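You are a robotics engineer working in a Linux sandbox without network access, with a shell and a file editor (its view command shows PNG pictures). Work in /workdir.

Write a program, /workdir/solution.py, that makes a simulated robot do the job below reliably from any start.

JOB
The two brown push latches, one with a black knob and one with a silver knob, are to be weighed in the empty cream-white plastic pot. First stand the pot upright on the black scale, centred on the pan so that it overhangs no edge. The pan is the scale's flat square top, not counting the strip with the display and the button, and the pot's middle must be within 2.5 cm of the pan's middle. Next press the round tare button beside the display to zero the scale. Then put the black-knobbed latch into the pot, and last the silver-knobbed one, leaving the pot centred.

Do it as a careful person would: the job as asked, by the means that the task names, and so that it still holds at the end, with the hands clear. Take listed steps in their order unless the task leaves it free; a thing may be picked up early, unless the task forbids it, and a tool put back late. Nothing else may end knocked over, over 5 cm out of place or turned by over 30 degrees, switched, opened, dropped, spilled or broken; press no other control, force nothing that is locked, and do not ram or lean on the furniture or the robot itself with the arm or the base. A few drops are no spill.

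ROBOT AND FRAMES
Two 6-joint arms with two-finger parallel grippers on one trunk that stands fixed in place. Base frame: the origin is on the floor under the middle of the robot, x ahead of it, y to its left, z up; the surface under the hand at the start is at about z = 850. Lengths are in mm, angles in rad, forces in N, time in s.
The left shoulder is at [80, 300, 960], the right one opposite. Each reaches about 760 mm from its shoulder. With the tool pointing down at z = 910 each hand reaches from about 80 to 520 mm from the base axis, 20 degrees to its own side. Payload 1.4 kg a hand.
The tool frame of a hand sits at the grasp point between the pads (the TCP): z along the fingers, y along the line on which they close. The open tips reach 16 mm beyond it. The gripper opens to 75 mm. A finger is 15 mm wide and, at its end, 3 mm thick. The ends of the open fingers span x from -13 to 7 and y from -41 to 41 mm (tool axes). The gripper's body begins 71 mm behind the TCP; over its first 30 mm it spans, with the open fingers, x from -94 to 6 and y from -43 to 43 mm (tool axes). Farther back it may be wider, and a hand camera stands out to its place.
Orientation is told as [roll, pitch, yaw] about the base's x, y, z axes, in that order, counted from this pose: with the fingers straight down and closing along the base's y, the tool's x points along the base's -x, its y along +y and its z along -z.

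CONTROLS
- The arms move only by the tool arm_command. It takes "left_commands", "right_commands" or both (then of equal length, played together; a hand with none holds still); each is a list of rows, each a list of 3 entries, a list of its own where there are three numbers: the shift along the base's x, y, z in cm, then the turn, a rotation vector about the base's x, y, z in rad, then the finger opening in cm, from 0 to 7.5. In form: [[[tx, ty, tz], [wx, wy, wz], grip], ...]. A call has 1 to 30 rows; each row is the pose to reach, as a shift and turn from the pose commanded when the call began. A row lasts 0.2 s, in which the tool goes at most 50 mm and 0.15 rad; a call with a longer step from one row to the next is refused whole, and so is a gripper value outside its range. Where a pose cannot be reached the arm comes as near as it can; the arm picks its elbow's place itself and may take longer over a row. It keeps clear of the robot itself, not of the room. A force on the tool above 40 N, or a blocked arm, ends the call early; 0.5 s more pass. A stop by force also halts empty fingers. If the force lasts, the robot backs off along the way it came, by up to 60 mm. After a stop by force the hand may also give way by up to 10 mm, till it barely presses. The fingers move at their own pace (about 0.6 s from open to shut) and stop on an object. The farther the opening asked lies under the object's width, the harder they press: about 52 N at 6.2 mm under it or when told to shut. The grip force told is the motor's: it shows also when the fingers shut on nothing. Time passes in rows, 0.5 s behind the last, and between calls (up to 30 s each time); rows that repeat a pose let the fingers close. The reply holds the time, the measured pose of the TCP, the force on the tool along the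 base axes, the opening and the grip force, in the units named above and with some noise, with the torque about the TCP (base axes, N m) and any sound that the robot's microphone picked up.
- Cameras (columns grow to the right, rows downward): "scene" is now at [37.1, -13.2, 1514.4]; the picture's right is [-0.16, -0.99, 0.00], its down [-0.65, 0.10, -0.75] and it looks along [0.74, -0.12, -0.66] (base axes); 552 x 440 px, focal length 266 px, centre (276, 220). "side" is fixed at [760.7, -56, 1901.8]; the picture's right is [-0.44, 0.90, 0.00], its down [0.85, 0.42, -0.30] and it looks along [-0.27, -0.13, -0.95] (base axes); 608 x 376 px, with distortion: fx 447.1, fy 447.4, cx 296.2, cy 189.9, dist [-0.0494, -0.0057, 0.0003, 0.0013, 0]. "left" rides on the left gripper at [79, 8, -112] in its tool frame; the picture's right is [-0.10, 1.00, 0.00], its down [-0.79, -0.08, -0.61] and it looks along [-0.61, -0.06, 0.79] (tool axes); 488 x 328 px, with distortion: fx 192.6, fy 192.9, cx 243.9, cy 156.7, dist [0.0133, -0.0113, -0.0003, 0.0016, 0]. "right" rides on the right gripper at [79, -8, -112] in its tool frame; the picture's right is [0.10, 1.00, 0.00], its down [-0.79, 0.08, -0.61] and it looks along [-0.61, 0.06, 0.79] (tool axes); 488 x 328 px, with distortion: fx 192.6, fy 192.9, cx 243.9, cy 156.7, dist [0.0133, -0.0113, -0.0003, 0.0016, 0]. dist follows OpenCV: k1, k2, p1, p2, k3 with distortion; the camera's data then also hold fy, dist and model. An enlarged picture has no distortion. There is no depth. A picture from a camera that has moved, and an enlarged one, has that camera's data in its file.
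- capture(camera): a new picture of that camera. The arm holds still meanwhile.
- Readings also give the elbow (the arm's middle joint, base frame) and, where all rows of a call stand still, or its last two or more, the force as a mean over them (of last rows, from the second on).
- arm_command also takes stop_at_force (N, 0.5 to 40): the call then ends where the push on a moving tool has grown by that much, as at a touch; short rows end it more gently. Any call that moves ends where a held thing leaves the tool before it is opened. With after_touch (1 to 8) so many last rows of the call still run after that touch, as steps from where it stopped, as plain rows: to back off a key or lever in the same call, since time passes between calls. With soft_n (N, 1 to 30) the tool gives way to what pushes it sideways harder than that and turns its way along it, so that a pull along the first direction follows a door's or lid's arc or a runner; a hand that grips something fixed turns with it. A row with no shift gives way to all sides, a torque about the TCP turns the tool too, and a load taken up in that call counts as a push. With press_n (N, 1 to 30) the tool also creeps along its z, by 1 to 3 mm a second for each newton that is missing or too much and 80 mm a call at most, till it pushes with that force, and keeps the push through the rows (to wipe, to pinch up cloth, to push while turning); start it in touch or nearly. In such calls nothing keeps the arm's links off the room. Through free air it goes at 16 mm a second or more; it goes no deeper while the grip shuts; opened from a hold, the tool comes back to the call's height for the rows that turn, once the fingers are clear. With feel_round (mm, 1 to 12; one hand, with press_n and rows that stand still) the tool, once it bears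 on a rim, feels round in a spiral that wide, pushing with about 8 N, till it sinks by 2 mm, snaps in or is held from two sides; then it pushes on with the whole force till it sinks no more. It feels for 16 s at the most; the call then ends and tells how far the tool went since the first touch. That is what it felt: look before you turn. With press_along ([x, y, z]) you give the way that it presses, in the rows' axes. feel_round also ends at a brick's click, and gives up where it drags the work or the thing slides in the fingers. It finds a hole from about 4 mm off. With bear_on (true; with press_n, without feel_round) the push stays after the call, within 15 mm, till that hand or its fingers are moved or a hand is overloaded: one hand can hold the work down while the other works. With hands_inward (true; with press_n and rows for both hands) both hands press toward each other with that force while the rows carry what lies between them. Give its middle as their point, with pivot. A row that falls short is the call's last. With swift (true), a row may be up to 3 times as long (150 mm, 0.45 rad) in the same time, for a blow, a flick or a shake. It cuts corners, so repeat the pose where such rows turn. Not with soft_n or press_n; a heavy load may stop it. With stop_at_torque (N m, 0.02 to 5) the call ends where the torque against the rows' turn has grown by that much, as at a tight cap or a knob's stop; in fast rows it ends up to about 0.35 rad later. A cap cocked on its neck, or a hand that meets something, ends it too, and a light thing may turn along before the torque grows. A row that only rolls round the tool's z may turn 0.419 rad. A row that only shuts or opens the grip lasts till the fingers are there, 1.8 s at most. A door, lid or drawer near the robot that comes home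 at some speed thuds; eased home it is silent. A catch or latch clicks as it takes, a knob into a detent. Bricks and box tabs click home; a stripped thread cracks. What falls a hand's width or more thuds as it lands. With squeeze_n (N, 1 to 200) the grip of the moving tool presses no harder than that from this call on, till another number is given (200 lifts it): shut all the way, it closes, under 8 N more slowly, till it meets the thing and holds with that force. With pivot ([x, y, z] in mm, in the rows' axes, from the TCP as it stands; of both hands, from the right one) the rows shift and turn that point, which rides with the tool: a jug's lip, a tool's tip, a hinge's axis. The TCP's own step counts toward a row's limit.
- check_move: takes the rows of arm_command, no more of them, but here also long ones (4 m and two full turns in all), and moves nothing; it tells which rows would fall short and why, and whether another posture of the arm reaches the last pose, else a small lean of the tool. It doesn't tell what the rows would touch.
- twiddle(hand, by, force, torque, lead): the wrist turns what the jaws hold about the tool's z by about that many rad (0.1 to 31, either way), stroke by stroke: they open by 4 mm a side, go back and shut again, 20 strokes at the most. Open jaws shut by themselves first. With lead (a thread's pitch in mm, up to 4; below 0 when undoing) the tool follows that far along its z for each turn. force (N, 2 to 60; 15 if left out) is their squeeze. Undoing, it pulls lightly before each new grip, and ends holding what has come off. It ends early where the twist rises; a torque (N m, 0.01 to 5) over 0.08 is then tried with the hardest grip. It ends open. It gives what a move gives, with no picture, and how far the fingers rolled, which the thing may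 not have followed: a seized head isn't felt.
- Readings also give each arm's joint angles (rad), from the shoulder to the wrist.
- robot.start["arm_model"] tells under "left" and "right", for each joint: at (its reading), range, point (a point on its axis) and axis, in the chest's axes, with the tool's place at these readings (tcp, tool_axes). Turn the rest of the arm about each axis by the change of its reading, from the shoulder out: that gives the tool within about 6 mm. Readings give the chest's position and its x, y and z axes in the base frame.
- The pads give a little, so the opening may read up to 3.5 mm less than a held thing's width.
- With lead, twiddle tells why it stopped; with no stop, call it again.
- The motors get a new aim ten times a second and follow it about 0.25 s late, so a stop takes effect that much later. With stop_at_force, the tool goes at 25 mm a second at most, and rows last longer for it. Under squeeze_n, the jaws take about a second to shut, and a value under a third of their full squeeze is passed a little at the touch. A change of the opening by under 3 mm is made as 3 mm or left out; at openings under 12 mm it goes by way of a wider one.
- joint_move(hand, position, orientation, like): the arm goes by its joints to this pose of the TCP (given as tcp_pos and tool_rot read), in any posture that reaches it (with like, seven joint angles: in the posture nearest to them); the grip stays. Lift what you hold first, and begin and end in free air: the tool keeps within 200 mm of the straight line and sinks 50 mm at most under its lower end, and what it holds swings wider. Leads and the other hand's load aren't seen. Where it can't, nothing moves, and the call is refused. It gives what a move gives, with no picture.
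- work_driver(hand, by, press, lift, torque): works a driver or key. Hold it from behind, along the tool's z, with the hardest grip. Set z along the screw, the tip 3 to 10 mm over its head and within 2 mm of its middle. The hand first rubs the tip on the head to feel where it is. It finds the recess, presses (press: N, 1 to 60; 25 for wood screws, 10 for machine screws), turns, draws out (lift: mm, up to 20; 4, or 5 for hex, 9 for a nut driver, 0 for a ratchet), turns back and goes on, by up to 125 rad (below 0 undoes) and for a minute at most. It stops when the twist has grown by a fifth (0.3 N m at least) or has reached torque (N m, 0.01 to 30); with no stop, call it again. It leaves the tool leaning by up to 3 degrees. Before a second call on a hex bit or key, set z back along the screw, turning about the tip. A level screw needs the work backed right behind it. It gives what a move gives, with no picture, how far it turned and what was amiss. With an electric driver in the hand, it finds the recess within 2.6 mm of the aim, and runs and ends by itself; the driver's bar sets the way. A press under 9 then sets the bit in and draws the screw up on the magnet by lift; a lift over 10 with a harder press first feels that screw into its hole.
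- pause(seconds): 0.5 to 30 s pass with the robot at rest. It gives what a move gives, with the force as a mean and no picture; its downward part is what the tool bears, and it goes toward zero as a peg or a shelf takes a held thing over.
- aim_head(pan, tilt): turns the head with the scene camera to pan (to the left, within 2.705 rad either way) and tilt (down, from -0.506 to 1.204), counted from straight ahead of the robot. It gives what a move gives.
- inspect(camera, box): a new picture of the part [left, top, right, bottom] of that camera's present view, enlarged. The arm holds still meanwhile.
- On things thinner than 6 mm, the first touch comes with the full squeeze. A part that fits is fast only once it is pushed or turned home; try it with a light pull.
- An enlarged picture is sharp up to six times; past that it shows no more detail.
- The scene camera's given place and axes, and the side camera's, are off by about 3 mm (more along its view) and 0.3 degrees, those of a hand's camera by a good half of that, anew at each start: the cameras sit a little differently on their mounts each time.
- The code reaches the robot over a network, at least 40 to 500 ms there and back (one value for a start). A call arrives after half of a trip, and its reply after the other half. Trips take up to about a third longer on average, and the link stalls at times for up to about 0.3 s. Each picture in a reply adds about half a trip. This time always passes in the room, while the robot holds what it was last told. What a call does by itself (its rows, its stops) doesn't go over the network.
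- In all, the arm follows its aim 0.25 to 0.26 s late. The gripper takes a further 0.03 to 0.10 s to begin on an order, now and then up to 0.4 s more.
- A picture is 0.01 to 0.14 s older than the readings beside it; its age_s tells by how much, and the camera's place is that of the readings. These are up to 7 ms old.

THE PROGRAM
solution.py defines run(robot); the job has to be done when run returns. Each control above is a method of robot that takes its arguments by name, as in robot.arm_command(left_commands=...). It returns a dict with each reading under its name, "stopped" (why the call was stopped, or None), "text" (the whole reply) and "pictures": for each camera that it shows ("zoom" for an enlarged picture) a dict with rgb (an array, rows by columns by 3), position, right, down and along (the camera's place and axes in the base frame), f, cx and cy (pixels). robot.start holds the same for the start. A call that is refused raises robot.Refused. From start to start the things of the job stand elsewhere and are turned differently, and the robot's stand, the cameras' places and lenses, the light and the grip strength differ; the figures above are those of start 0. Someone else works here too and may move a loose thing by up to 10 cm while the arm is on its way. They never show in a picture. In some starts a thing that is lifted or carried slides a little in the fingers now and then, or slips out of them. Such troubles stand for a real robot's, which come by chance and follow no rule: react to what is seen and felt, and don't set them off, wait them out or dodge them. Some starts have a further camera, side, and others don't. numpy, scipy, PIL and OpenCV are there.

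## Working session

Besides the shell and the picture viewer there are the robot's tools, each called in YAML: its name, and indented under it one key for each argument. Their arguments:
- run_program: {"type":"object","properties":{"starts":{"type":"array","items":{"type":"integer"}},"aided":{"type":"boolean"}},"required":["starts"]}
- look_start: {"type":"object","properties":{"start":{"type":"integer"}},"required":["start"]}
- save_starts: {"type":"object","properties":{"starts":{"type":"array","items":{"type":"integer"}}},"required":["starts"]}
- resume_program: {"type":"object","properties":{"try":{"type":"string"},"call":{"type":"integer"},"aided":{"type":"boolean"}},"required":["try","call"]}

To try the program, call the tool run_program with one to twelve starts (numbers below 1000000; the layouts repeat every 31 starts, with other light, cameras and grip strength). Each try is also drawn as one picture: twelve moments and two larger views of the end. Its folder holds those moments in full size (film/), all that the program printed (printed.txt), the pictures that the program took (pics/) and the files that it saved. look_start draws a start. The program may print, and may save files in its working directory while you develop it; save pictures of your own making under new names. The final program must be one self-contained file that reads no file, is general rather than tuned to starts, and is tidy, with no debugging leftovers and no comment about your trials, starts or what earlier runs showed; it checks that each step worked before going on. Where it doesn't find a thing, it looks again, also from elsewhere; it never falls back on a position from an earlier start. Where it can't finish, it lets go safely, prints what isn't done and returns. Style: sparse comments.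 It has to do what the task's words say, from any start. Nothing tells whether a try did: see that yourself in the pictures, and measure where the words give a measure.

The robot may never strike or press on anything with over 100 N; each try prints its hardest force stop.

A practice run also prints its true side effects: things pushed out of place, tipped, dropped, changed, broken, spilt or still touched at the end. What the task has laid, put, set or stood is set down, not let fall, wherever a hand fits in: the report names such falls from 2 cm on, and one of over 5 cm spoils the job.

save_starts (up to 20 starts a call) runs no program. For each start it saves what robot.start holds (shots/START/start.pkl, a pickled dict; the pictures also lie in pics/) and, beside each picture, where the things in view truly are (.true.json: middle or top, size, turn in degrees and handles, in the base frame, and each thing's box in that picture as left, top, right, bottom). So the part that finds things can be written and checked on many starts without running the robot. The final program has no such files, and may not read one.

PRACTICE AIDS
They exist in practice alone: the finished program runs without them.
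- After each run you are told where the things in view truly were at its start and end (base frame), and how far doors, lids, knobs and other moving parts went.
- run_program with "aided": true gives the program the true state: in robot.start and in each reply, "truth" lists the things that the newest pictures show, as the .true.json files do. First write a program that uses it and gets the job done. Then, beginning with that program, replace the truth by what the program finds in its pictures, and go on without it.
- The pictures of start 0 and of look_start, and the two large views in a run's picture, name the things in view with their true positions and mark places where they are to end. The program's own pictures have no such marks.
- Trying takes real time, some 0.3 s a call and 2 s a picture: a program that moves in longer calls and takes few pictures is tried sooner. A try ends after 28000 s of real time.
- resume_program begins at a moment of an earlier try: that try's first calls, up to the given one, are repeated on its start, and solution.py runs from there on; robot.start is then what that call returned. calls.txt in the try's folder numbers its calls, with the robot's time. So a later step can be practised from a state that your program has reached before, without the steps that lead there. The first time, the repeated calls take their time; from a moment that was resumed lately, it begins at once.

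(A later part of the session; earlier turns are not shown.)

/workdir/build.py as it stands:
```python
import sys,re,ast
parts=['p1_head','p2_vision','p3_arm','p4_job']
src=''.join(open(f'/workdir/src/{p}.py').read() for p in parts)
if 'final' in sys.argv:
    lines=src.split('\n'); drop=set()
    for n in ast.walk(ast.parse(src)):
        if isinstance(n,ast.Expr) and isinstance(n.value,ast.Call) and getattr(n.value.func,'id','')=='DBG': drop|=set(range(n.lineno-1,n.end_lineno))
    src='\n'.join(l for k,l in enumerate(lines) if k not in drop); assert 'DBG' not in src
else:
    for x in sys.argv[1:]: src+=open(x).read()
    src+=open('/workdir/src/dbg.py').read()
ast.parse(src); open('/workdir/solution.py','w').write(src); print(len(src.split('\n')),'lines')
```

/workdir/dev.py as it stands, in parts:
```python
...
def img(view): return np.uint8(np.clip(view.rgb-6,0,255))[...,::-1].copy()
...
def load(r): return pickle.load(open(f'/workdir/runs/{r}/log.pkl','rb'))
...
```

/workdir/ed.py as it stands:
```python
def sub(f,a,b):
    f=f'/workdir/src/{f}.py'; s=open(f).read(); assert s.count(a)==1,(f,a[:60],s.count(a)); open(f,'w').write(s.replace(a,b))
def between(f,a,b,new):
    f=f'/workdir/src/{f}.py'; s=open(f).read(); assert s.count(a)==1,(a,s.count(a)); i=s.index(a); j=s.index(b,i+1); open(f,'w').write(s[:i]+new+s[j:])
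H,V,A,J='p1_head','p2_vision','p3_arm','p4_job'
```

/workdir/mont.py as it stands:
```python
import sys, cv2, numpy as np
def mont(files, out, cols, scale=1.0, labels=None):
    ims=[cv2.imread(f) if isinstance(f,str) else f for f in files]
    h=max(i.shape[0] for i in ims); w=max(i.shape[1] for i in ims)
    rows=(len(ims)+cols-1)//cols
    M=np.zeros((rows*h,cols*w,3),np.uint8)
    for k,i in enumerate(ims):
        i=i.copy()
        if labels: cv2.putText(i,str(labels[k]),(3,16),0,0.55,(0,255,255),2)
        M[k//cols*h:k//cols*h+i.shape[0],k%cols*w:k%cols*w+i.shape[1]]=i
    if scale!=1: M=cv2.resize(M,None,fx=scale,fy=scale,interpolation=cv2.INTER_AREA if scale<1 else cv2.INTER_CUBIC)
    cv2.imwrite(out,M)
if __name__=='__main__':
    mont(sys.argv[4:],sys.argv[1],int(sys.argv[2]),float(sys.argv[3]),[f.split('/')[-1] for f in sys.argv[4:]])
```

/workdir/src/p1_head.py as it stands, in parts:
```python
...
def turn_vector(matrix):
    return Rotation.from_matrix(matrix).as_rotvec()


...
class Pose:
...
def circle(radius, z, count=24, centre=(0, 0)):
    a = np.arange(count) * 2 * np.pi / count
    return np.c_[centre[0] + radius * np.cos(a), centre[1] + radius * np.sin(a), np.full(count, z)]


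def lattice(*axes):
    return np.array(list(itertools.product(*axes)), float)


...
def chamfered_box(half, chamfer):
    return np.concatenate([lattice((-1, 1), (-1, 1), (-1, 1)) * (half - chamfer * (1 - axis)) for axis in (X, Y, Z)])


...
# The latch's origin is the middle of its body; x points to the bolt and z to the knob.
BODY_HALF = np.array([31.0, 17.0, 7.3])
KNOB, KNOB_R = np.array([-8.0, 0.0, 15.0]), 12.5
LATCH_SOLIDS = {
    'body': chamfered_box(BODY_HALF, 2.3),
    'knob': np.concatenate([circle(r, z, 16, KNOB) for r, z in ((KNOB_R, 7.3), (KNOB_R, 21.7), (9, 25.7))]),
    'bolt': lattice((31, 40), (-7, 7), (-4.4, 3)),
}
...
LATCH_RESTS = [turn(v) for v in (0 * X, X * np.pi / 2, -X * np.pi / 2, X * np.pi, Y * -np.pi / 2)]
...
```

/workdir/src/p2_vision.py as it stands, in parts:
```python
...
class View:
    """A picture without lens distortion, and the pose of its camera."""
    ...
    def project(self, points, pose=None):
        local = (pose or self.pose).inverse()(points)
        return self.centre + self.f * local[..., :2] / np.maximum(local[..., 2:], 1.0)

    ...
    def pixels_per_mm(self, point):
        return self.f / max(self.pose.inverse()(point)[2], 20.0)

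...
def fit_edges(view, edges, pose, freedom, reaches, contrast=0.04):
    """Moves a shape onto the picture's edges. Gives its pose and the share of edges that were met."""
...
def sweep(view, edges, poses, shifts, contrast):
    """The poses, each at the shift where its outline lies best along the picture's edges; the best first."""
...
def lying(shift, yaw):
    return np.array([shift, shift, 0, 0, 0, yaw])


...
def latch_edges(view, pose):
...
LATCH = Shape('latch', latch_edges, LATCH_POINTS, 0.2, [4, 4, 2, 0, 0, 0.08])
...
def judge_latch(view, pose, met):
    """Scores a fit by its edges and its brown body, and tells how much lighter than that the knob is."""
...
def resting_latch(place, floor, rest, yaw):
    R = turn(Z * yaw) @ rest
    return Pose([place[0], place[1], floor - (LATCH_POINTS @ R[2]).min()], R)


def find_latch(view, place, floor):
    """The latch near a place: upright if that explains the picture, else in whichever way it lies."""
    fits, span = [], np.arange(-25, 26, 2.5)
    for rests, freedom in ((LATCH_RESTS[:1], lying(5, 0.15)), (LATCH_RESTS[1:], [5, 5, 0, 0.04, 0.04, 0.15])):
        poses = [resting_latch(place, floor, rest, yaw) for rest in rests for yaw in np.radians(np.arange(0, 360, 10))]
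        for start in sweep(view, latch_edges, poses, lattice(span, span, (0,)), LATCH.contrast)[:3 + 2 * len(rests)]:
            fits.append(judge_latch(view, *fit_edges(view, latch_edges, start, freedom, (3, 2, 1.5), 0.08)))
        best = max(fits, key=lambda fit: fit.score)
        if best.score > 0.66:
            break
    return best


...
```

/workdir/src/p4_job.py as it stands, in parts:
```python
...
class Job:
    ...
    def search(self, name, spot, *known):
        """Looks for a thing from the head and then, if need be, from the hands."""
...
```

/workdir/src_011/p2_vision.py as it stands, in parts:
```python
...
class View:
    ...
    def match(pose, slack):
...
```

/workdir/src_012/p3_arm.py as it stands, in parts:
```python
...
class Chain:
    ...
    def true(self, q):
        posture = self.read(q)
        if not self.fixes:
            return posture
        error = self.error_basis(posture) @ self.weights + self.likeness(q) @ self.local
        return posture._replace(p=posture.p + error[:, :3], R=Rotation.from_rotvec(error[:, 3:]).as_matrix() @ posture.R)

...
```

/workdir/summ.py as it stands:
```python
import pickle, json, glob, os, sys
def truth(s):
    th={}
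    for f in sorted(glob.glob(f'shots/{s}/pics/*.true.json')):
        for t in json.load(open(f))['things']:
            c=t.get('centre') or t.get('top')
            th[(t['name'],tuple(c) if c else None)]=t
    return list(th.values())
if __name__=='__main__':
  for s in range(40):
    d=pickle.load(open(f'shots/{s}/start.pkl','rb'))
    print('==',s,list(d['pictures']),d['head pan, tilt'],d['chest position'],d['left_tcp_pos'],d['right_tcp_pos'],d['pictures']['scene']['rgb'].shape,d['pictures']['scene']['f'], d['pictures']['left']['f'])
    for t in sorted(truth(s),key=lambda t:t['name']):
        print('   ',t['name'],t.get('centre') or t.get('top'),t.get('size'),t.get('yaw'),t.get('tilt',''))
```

```bash
cd /workdir && cat > t1.py <<'E'
from dev import *
st,L=load('012_start65'); tiles=[]
for k,p in ((139,(574,-443)),(123,(604,-399)),(18,(550,-299))):
    v=View(L[k-1][2]['pictures']['zoom']); fit=find_latch(v,np.r_[p,850.],850.)
    pose,met=fit_edges(v,latch_edges,fit.pose,lying(5,.15),(2,1.5),0.08)
    print(fit.score,met,pose.p,v.pixels_per_mm(pose.p))
    c=v.project(fit.pose.p).astype(int); im=img(v)[c[1]-75:c[1]+65,c[0]-70:c[0]+70]; big=cv2.resize(im,None,fx=4,fy=4,interpolation=cv2.INTER_CUBIC)
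    for u in v.project(pose(latch_edges(v,pose)[:,:3])): cv2.circle(big,tuple(np.int32((u-c+(70,75)+.5)*4-.5)),1,(0,255,0),-1)
    tiles.append(big)
cv2.imwrite('v/a.png',np.hstack(tiles))
E
python t1.py
```

```text
0.53440064 0.6765406427081101 [ 551.5 -424.2  881. ] 2.0462990862281436
0.66151804 0.7777777777777778 [ 604.1 -398.3  857.3] 1.9144557307703136
0.72874814 0.8194444444444444 [ 550.4 -298.4  857.3] 2.003593612539101
```

View /workdir/v/a.png

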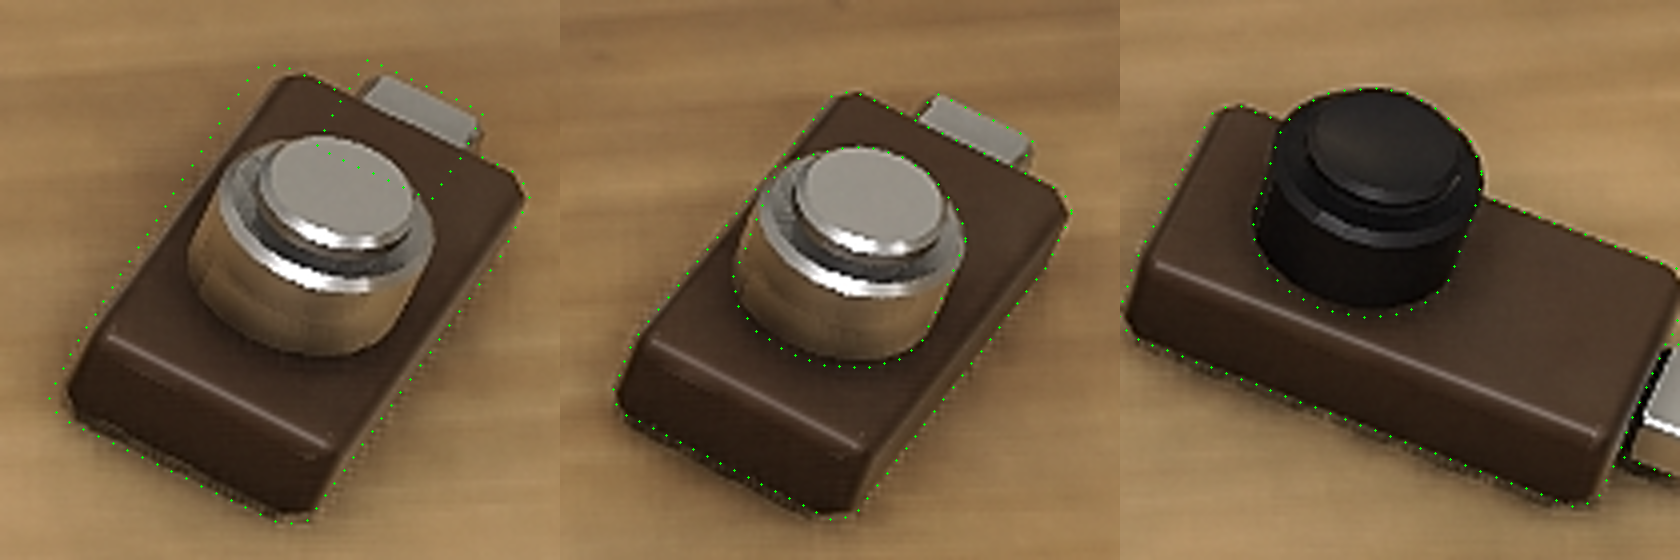

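```bash
cd /workdir && cat > t1.py <<'E'
from dev import *
st,L=load('012_start65'); tiles=[]
v=View(L[139-1][2]['pictures']['zoom']); span=np.arange(-25,26,2.5)
for place in ((574,-443),(581,-450)):
    poses=[resting_latch(place,850.,LATCH_RESTS[0],yaw) for yaw in np.radians(np.arange(0,360,10))]
    for start in sweep(v,latch_edges,poses,lattice(span,span,(0,)),LATCH.contrast)[:6]:
        pose,met=fit_edges(v,latch_edges,start,lying(5,.15),(3,2,1.5),0.08); f=judge_latch(v,pose,met)
        print(start.p,np.degrees(turn_vector(start.R))[2].round(),pose.p,np.degrees(turn_vector(pose.R))[2].round(),'%.2f %.2f'%(met,f.score))
pose=resting_latch((573,-444),850,LATCH_RESTS[0],np.radians(-45))
pose,met=fit_edges(v,latch_edges,pose,lying(5,.15),(3,2,1.5),0.08); print(pose.p,met,judge_latch(v,pose,met).score)
c=v.project(pose.p).astype(int); im=img(v)[c[1]-75:c[1]+65,c[0]-70:c[0]+70]; big=cv2.resize(im,None,fx=4,fy=4,interpolation=cv2.INTER_CUBIC)
for u in v.project(pose(latch_edges(v,pose)[:,:3])): cv2.circle(big,tuple(np.int32((u-c+(70,75)+.5)*4-.5)),1,(0,255,0),-1)
cv2.imwrite('v/a.png',big)
E
python t1.py; grep -n "latch" runs/012_start65/notes.txt | tail -3
```

```text
[ 574.  -443.   857.3] -40.0 [ 572.7 -442.5  857.3] -43.0 0.65 0.53
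[ 571.5 -443.   857.3] -50.0 [ 572.7 -442.4  857.3] -43.0 0.65 0.53
[ 561.5 -433.   857.3] 140.0 [ 562.2 -432.6  857.3] 138.0 0.37 0.27
[ 569.  -443.   857.3] -60.0 [ 571.3 -443.4  857.3] -56.0 0.49 0.38
[ 574.  -440.5  857.3] -30.0 [ 573.2 -441.7  857.3] -39.0 0.62 0.49
[ 564.  -433.   857.3] 130.0 [ 562.2 -432.6  857.3] 138.0 0.38 0.27
[ 573.5 -442.5  857.3] -40.0 [ 572.7 -442.5  857.3] -43.0 0.65 0.54
[ 571.  -442.5  857.3] -50.0 [ 572.7 -442.5  857.3] -43.0 0.64 0.53
[ 573.5 -440.   857.3] -30.0 [ 573.2 -441.8  857.3] -40.0 0.64 0.51
[ 571.  -445.   857.3] -60.0 [ 571.3 -443.3  857.3] -55.0 0.50 0.39
[ 561.  -432.5  857.3] 140.0 [ 562.2 -432.6  857.3] 138.0 0.38 0.27
[ 563.5 -432.5  857.3] 130.0 [ 562.2 -432.6  857.3] 138.0 0.39 0.28
[ 572.7 -442.5  857.3] 0.6458333333333334 0.5312414
146:128 watch latch [ 595.4 -417.1  854. ] rot[ -0.  -0. -44.] 0.31 [-11.74 -15.87  -0.24   0.    -0.     0.02]
147:128 setback the latch is not where it was expected
153:139 latch [ 581.2 -450.4  847.8] rot[  0.  -1. -45.] 0.64 0.99
```

View /workdir/v/a.png

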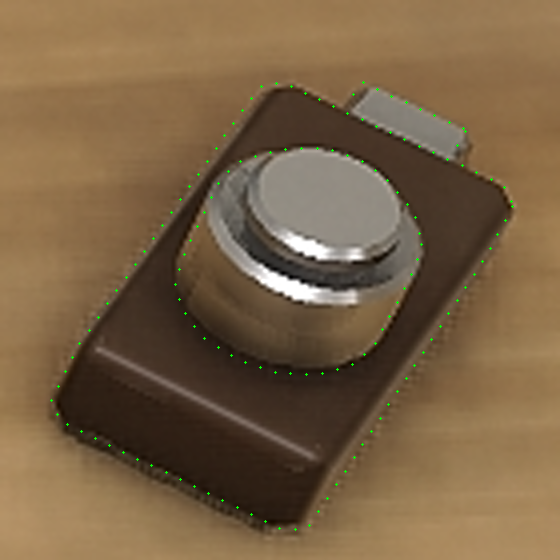

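```bash
cd /workdir && grep -h -A12 '"push latch"' shots/*/pics/*scene*.true.json 2>/dev/null | head -0; python - <<'E'
import json,glob
for f in sorted(glob.glob('/workdir/shots/*/**/*scene*.true.json',recursive=True))[:4]:
    d=json.load(open(f)); d=d if isinstance(d,list) else d.get('things',d)
    print([ (t.get('size')) for t in d if 'latch' in str(t.get('name'))])
E
cat > tmodel.py <<'E'
from dev import *
import re,os,dev
if not os.path.exists('/tmp/lat.pkl'):
    C=[]; seen=set()
    for d in sorted(glob.glob('runs/01[012]_*')):
        r=d.split('/')[-1]; st,L=load(r)
        for l in open(d+'/notes.txt'):
            m=re.match(r'(\d+) latch \[([^\]]*)\] rot\[([^\]]*)\] (-?[\d.]+) (\S+)$',l.strip())
            if not m or L[int(m.group(1))-1][0]!='inspect': continue
            k=int(m.group(1)); p=np.array(m.group(2).split(),float); key=(r,*np.round(p[:2]/25))
            if key in seen: continue
            seen.add(key); v=View(L[k-1][2]['pictures']['zoom']); place=np.r_[p[:2],850]
            C.append((r,k,v.__dict__|{'pose':(v.pose.p,v.pose.R)},place))
    pickle.dump(C,open('/tmp/lat.pkl','wb'))
def views():
    out=[]
    for r,k,vd,place in pickle.load(open('/tmp/lat.pkl','rb')):
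        v=View.__new__(View); v.__dict__=dict(vd); v.pose=Pose(*vd['pose']); out.append((r,k,v,place))
    return out
if __name__=='__main__':
    good=[]
    for r,k,v,place in views():
        poses=[resting_latch(place,850.,LATCH_RESTS[0],yaw) for yaw in np.radians(np.arange(0,360,10))]; span=np.arange(-15,16,2.5)
        s=sweep(v,latch_edges,poses,lattice(span,span,(0,)),.2)[0]; pose,met=fit_edges(v,latch_edges,s,lying(5,.15),(3,2,1.5),.08)
        if judge_latch(v,pose,met).score>.52:
            c=v.project(pose.p).astype(int); a=np.maximum(c-130,0); v.rgb=v.rgb[a[1]:c[1]+130,a[0]:c[0]+130]; v.usable=v.usable[a[1]:c[1]+130,a[0]:c[0]+130]; v.centre=v.centre-a; good.append((v,pose))
    good=good[::2]; print(len(good))
    names='hx hy hz ch kx kr kz0 kz1 tr tz bx by bz0 bz1'.split(); P=np.array([31,17,7.3,2.3,-8,12.5,7.3,21.7,9,25.7,40,7,-4.4,3.])
    def ev(P):
        hx,hy,hz,ch,kx,kr,kz0,kz1,tr,tz,bx,by,bz0,bz1=P
        dev.LATCH_SOLIDS.update(body=chamfered_box(np.array([hx,hy,hz]),ch),knob=np.concatenate([circle(r,z,16,(kx,0)) for r,z in((kr,kz0),(kr,kz1),(tr,tz))]),bolt=lattice((hx,bx),(-by,by),(bz0,bz1)))
        return np.array([fit_edges(v,latch_edges,pose,lying(5,.15),(1.5,1.5),.08)[1] for v,pose in good])
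    best=ev(P); print(best.mean(),best.min())
    for step in (.6,.4,.3):
        for i in range(len(P)):
            for s in (-step,step):
                moved=False
                while True:
                    Q=P.copy(); Q[i]+=s; e=ev(Q)
                    if e.mean()>best.mean()+.001: P,best,moved=Q,e,True
                    else: break
                if moved: break
        print(dict(zip(names,P.round(1).tolist())),'%.3f %.3f'%(best.mean(),best.min()),flush=True)
E
time python tmodel.py
```

```text
[[62.0, 34.0, 30.0], [62.0, 34.0, 30.0]]
[[62.0, 34.0, 30.0], [62.0, 34.0, 30.0]]
[[62.0, 34.0, 30.0], [62.0, 34.0, 30.0]]
[[62.0, 34.0, 30.0], [62.0, 34.0, 30.0]]
35
0.8796267146426944 0.6458333333333334
{'hx': 31.0, 'hy': 16.4, 'hz': 7.3, 'ch': 2.3, 'kx': -8.0, 'kr': 12.5, 'kz0': 8.5, 'kz1': 21.7, 'tr': 9.0, 'tz': 25.7, 'bx': 40.0, 'by': 7.0, 'bz0': -4.4, 'bz1': 3.0} 0.935 0.824
{'hx': 31.0, 'hy': 16.4, 'hz': 7.7, 'ch': 2.3, 'kx': -8.0, 'kr': 12.5, 'kz0': 8.5, 'kz1': 21.7, 'tr': 9.0, 'tz': 25.7, 'bx': 40.0, 'by': 7.0, 'bz0': -4.4, 'bz1': 2.6} 0.939 0.837
{'hx': 31.0, 'hy': 16.4, 'hz': 7.7, 'ch': 2.3, 'kx': -8.0, 'kr': 12.5, 'kz0': 8.5, 'kz1': 21.7, 'tr': 9.0, 'tz': 25.7, 'bx': 40.0, 'by': 7.0, 'bz0': -4.4, 'bz1': 2.6} 0.939 0.837
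real	0m44.233s
user	0m41.649s
sys	0m2.081s
```

```bash
cd /workdir && python - <<'E'
from ed import *
sub(H,"BODY_HALF = np.array([31.0, 17.0, 7.3])","BODY_HALF = np.array([31.0, 16.4, 7.5])")
sub(H,"((KNOB_R, 7.3), (KNOB_R, 21.7), (9, 25.7))","((KNOB_R, 8.5), (KNOB_R, 21.7), (9, 25.7))")
sub(H,"(-4.4, 3))","(-4.4, 2.7))")
E
time python tfind.py '01[012]_*'
```

```text
1.0442642678496659
.15/.27 .15/-.04 .17/.06 .17/.42 .18/.32 .23/.22 .25/.29 .26/.07 .27/.42 .27/.08 .27/.63 .28/.37 .29/.61 .29/.20 .29/.43 .31/.57 .31/.24 .31/.36 .32/.19 .35/.22 .37/.33 .50/.54 .60/.55 .61/.49 .65/.24 .66/.35 .66/.53 .67/.55 .67/.57 .68/.56 .68/.67 .69/.60 .69/.65 .69/.50 .69/.71 .70/.69 .70/.58 .70/.66 .70/.66 .71/.69 .72/.67 .72/.55 .72/.61 .72/.63 .72/.62 .72/.66 .73/.64 .73/.77 .74/.73 .74/.60 .74/.72 .74/.68 .74/.63 .74/.58 .74/.55 .75/.62 .75/.47 .76/.68 .76/.77 .76/.72 .76/.71 .77/.77 .77/.68 .77/.75 .77/.74 .77/.75 .77/.48 .77/.75 .77/.51 .77/.56 .77/.77 .78/.56 .78/.65 .78/.62 .78/.62 .79/.63 .79/.75 .79/.74 .80/.68 .80/.79 .80/.64 .81/.75 .81/.81 .81/.78 .81/.66 .81/.61 .82/.62 .82/.69 .82/.80 .83/.58 .84/.69 .85/.65 .87/.67
knob [-0.26, -0.25, -0.24, -0.23, -0.22, -0.22, -0.21, -0.21, -0.21, -0.21, -0.2, -0.2, -0.2, -0.2, -0.19, -0.19, -0.18, -0.17, -0.16, -0.16, -0.16, -0.15, -0.15, -0.14, -0.13, -0.13, -0.12, -0.11, -0.11, -0.09, -0.08, -0.04, -0.01, 0.0, 0.87, 0.88, 0.9, 0.91, 0.92, 0.95, 0.97, 0.97, 0.98, 0.99, 0.99, 1.0, 1.0, 1.01, 1.01, 1.02, 1.02, 1.02, 1.03, 1.03, 1.04, 1.04, 1.04, 1.05, 1.06, 1.06, 1.06, 1.07, 1.09, 1.09, 1.1, 1.1, 1.13, 1.15, 1.19, nan, nan]
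real	1m37.719s
user	1m36.851s
sys	0m0.648s
```

View /workdir/v/a.png

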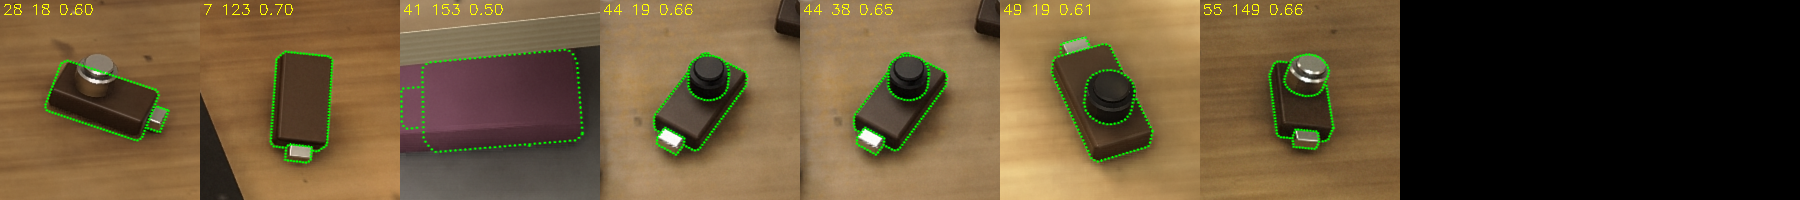

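```bash
cd /workdir && cat > t1.py <<'E'
from dev import *
import re
tiles=[]
for r,k in (('010_start28',18),('011_start49',19),('011_start55',149)):
    st,L=load(r); v=View(L[k-1][2]['pictures']['zoom']); span=np.arange(-25,26,2.5)
    place=[np.array(re.search(r'\[([^\]]*)\]',l).group(1).split(),float) for l in open(f'runs/{r}/notes.txt') if l.startswith(f'{k} latch')][0]
    poses=[resting_latch(place,850.,LATCH_RESTS[0],yaw) for yaw in np.radians(np.arange(0,360,10))]; F=[]
    for start in sweep(v,latch_edges,poses,lattice(span,span,(0,)),LATCH.contrast)[:5]:
        pose,met=fit_edges(v,latch_edges,start,lying(5,.15),(3,2,1.5),0.08); f=judge_latch(v,pose,met); F.append(f)
        print(r,start.p,np.degrees(turn_vector(start.R))[2].round(),pose.p,np.degrees(turn_vector(pose.R))[2].round(),'%.2f %.2f'%(met,f.score))
    pose=max(F,key=lambda f:f.score).pose
    c=v.project(pose.p).astype(int); im=img(v)[c[1]-75:c[1]+65,c[0]-75:c[0]+85]; big=cv2.resize(im,None,fx=3,fy=3,interpolation=cv2.INTER_CUBIC)
    for u in v.project(pose(latch_edges(v,pose)[:,:3])): cv2.circle(big,tuple(np.int32((u-c+(75,75)+.5)*3-.5)),1,(0,255,0),-1)
    tiles.append(big)
cv2.imwrite('v/a.png',np.hstack(tiles))
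E
python t1.py
```

```text
010_start28 [ 685.5 -341.   857.5] -130.0 [ 685.4 -340.6  857.5] -125.0 0.81 0.60
010_start28 [ 683.  -338.5  857.5] -120.0 [ 685.1 -340.4  857.5] -124.0 0.74 0.55
010_start28 [ 683.  -338.5  857.5] 50.0 [ 683.3 -339.4  857.5] 55.0 0.47 0.36
010_start28 [ 683.  -338.5  857.5] 60.0 [ 683.2 -339.5  857.5] 56.0 0.48 0.37
010_start28 [ 683.  -338.5  857.5] -110.0 [ 683.8 -339.7  857.5] -122.0 0.67 0.50
011_start49 [ 455.7 -130.5  857.5] 10.0 [ 455.4 -130.4  857.5] 13.0 0.96 0.60
011_start49 [ 455.7 -130.5  857.5] 20.0 [ 455.4 -130.4  857.5] 13.0 0.96 0.60
011_start49 [ 455.7 -133.   857.5] 0.0 [ 455.4 -130.8  857.5] 12.0 0.90 0.56
011_start49 [ 453.2 -128.   857.5] 30.0 [ 455.2 -129.9  857.5] 16.0 0.75 0.48
011_start49 [ 455.7 -130.5  857.5] -170.0 [ 455.3 -130.3  857.5] -167.0 0.58 0.37
011_start55 [ 669.1 -435.1  857.5] 170.0 [ 669.9 -435.   857.5] 166.0 0.90 0.66
011_start55 [ 669.1 -435.1  857.5] 160.0 [ 669.9 -435.   857.5] 166.0 0.90 0.66
011_start55 [ 684.1 -437.6  857.5] -10.0 [ 683.1 -438.1  857.5] -14.0 0.48 0.33
011_start55 [ 656.6 -430.1  857.5] -20.0 [ 656.8 -430.8  857.5] -17.0 0.48 0.33
011_start55 [ 656.6 -430.1  857.5] -30.0 [ 657.6 -429.8  857.5] -31.0 0.48 0.31
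```

View /workdir/v/a.png

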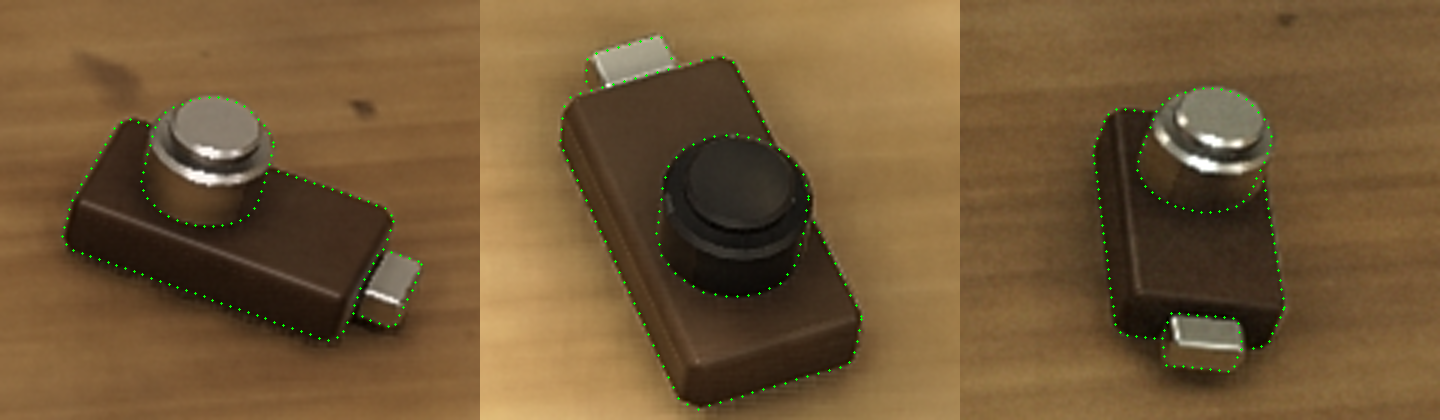

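```bash
cd /workdir && python - <<'E'
from ed import *
sub(V,"""        best = max(fits, key=lambda fit: fit.score)
        if best.score > 0.66:""","""        best = max(fits, key=lambda fit: fit.score + 0.07 * (fit.pose.R[2, 2] > 0.99))
        if best.score > 0.66:""")
E
cat > t1.py <<'E'
from dev import *
import re
for r,k in (('010_start28',18),('010_start7',123)):
    st,L=load(r); v=View(L[k-1][2]['pictures']['zoom']); span=np.arange(-25,26,2.5)
    place=[np.array(re.search(r'\[([^\]]*)\]',l).group(1).split(),float) for l in open(f'runs/{r}/notes.txt') if l.startswith(f'{k} latch')][0]
    for rest in LATCH_RESTS:
        poses=[resting_latch(place,850.,rest,yaw) for yaw in np.radians(np.arange(0,360,10))]
        print('%.2f'%max(judge_latch(v,*fit_edges(v,latch_edges,s,lying(5,.15),(3,2,1.5),0.08)).score for s in sweep(v,latch_edges,poses,lattice(span,span,(0,)),LATCH.contrast)[:4]),end=' ')
    f=find_latch(v,place,850.); print(f.score,f.pose.R[2,2])
E
python t1.py; python theld2.py latch | tail -12; python twatch.py | tail -4; cat tplan.py
```

```text
0.60 0.47 0.45 0.48 0.19 0.26 0.48 0.44 0.6026242 1.0
0.32 0.28 0.29 0.51 0.21 0.71 0.28 0.30 0.7019209 -0.88086816509547
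41 | (.88>.82) (.77>.78) (.83>.81) | (.75>.94) (.83>.96) (.79>.97)
42 | (.83>.89 -1,2,-0 r.09) (.80>.90) (.80>.90) | (.83>.97 5,5,-5 r.29) | (.44>.94 12,6,-10 r.42) (.48>.89) (.50>.91)
43 | (.84>.86 -1,-1,3 r.16) (.75>.80 -1,0,0 r.13) (.82>.80 -1,-0,2 r.13) | (.88>.85 -3,2,1 r.19) (.82>.82) (.75>.76)
45 | (.41>.93 20,5,0 r.51) (.45>.88 -2,0,6 r.11) (.41>.89) | (.60>.92 -9,-0,1 r.29) (.73>.81) (.71>.81)
48 | (.91>.94 4,0,-3 r.03) (.91>.83 -1,-0,3 r.13) (.87>.85) | (.75>.81) (.80>.76) (.89>.82)
49 | (.97>.93 1,1,-4 r.03) (.89>.91) (.92>.91) | (.81>.98 2,-0,-2 r.01) (.79>.94 3,-1,1 r.13) (.79>.95)
50 | (.91>.89) (.90>.82) (.85>.84) | (.78>.96 -5,3,1 r.04) (.87>.99) (.80>.99)
52 | (.89>.95) (.86>.94) (.83>.86) | (.83>.86) (.79>.83) (.70>.77)
55 | (.85>.86 0,-1,-3 r.02) (.90>.78 -1,0,3 r.14) (.85>.83) | (.55>.79 -9,-1,-0 r.28) (.69>.86) (.62>.78)
57 | (.87>.85) (.85>.81) (.82>.79) | (.50>.88 -12,5,9 r.78) (.56>.92) (.64>.89)
61
0.2803056516145405 s each 16
start57 92 latch 155 0.85>0.84 [ 0.3  0.5 -0.9] [-0.9 -0.9  3.3]
pot 113 0 [0.46, 0.67, 0.73, 0.81]
tarepot 32 5 [0.62, 0.67, 0.79, 0.89]
latch 113 0 [0.14, 0.75, 0.81, 0.86]
from dev import *
import sys
def arms_for(s):
    st=pickle.load(open(f'shots/{s}/start.pkl','rb'))
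    class Rb: start=st
    return [Arm(Rb,'left'),Arm(Rb,'right')]
def room_for(s):
    T=truth(s); g=lambda n:[t for t in T if t['name']==n]
    sc=g('parts scale pan')[0]; scale=Pose([*sc['top'][:2],850],turn(Z*np.radians(sc['yaw']+90)))@Pose([-18,0,0])
    pot=Pose([*g('plastic pot')[0]['centre'][:2],850])
    ls=sorted(g('push latch'),key=lambda t:-t['centre'][1])
    L={c:Pose([*t['centre'][:2],857.3],turn(Z*np.radians(t['yaw']))) for c,t in zip(('black','silver'),ls)}
    cl=np.ones((701,1401),np.uint8)
    for t in g('charging socket'):
        u=Bench.pixel(np.array(t['centre'])); cv2.circle(cl,tuple(np.int32(u)),26,0,-1)
    return Room(scale,pot,L,cv2.distanceTransform(cl,cv2.DIST_L2,3))
def pitch(R): return np.degrees(np.arccos(-R[2,2]))
COST=[0]
def DBG(tag,*a):
    if tag=='plan cost': COST[0]=a[0]
import dev; dev.DBG=DBG
if __name__=='__main__':
  for s in map(int,sys.argv[1:]) if sys.argv[1:] else range(31):
    A=arms_for(s); room=room_for(s); out='%2d '%s; t=time.time()
    try:
        arm,grip,fr=plan_pot_move(A,room,Pose(room.scale(PAN))); out+='pot %s p%2.0f c%.1f'%(arm.name[0],pitch(grip.R),COST[0])
    except Setback: out+='POT FAIL'
    room=room._replace(pot=Pose(room.scale(PAN)))
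    try:
        arm,p=plan_press(A,room); out+=' | btn %s p%2.0f c%.1f gap %2.0f'%(arm.name[0],pitch(p.R),COST[0],room._replace(scale=Pose()).clearance(p(hand_points(0))[p(hand_points(0))[:,2]>890],False).min())
    except Setback: out+=' BTN FAIL'
    for c,fl in (('black',8),('silver',38)):
        try:
            arm,grip,w=plan_latch_move(A,room,c,fl); cc=COST[0]
            h,d,f=way_into_pot(plan_release(arm,room.without(c),grip.inverse(),w,fl),grip.inverse(),w,fl)
            out+=' | %s %s w%.0f p%2.0f c%4.1f rel p%2.0f fall %2.0f low %2.0f'%(c[0],arm.name[0],w,pitch((room.latches[c]@grip).R),cc,pitch(d.R),f,(d@grip.inverse())(LATCH_POINTS)[:,2].min()-5)
        except Setback: out+=' | %s FAIL'%c
        room=room.without(c)
    print(out,'t%.0f'%(time.time()-t),flush=True)
```

```bash
cd /workdir && python build.py && rm -rf src_013 && cp -r src src_013
```

```text
1450 lines
```

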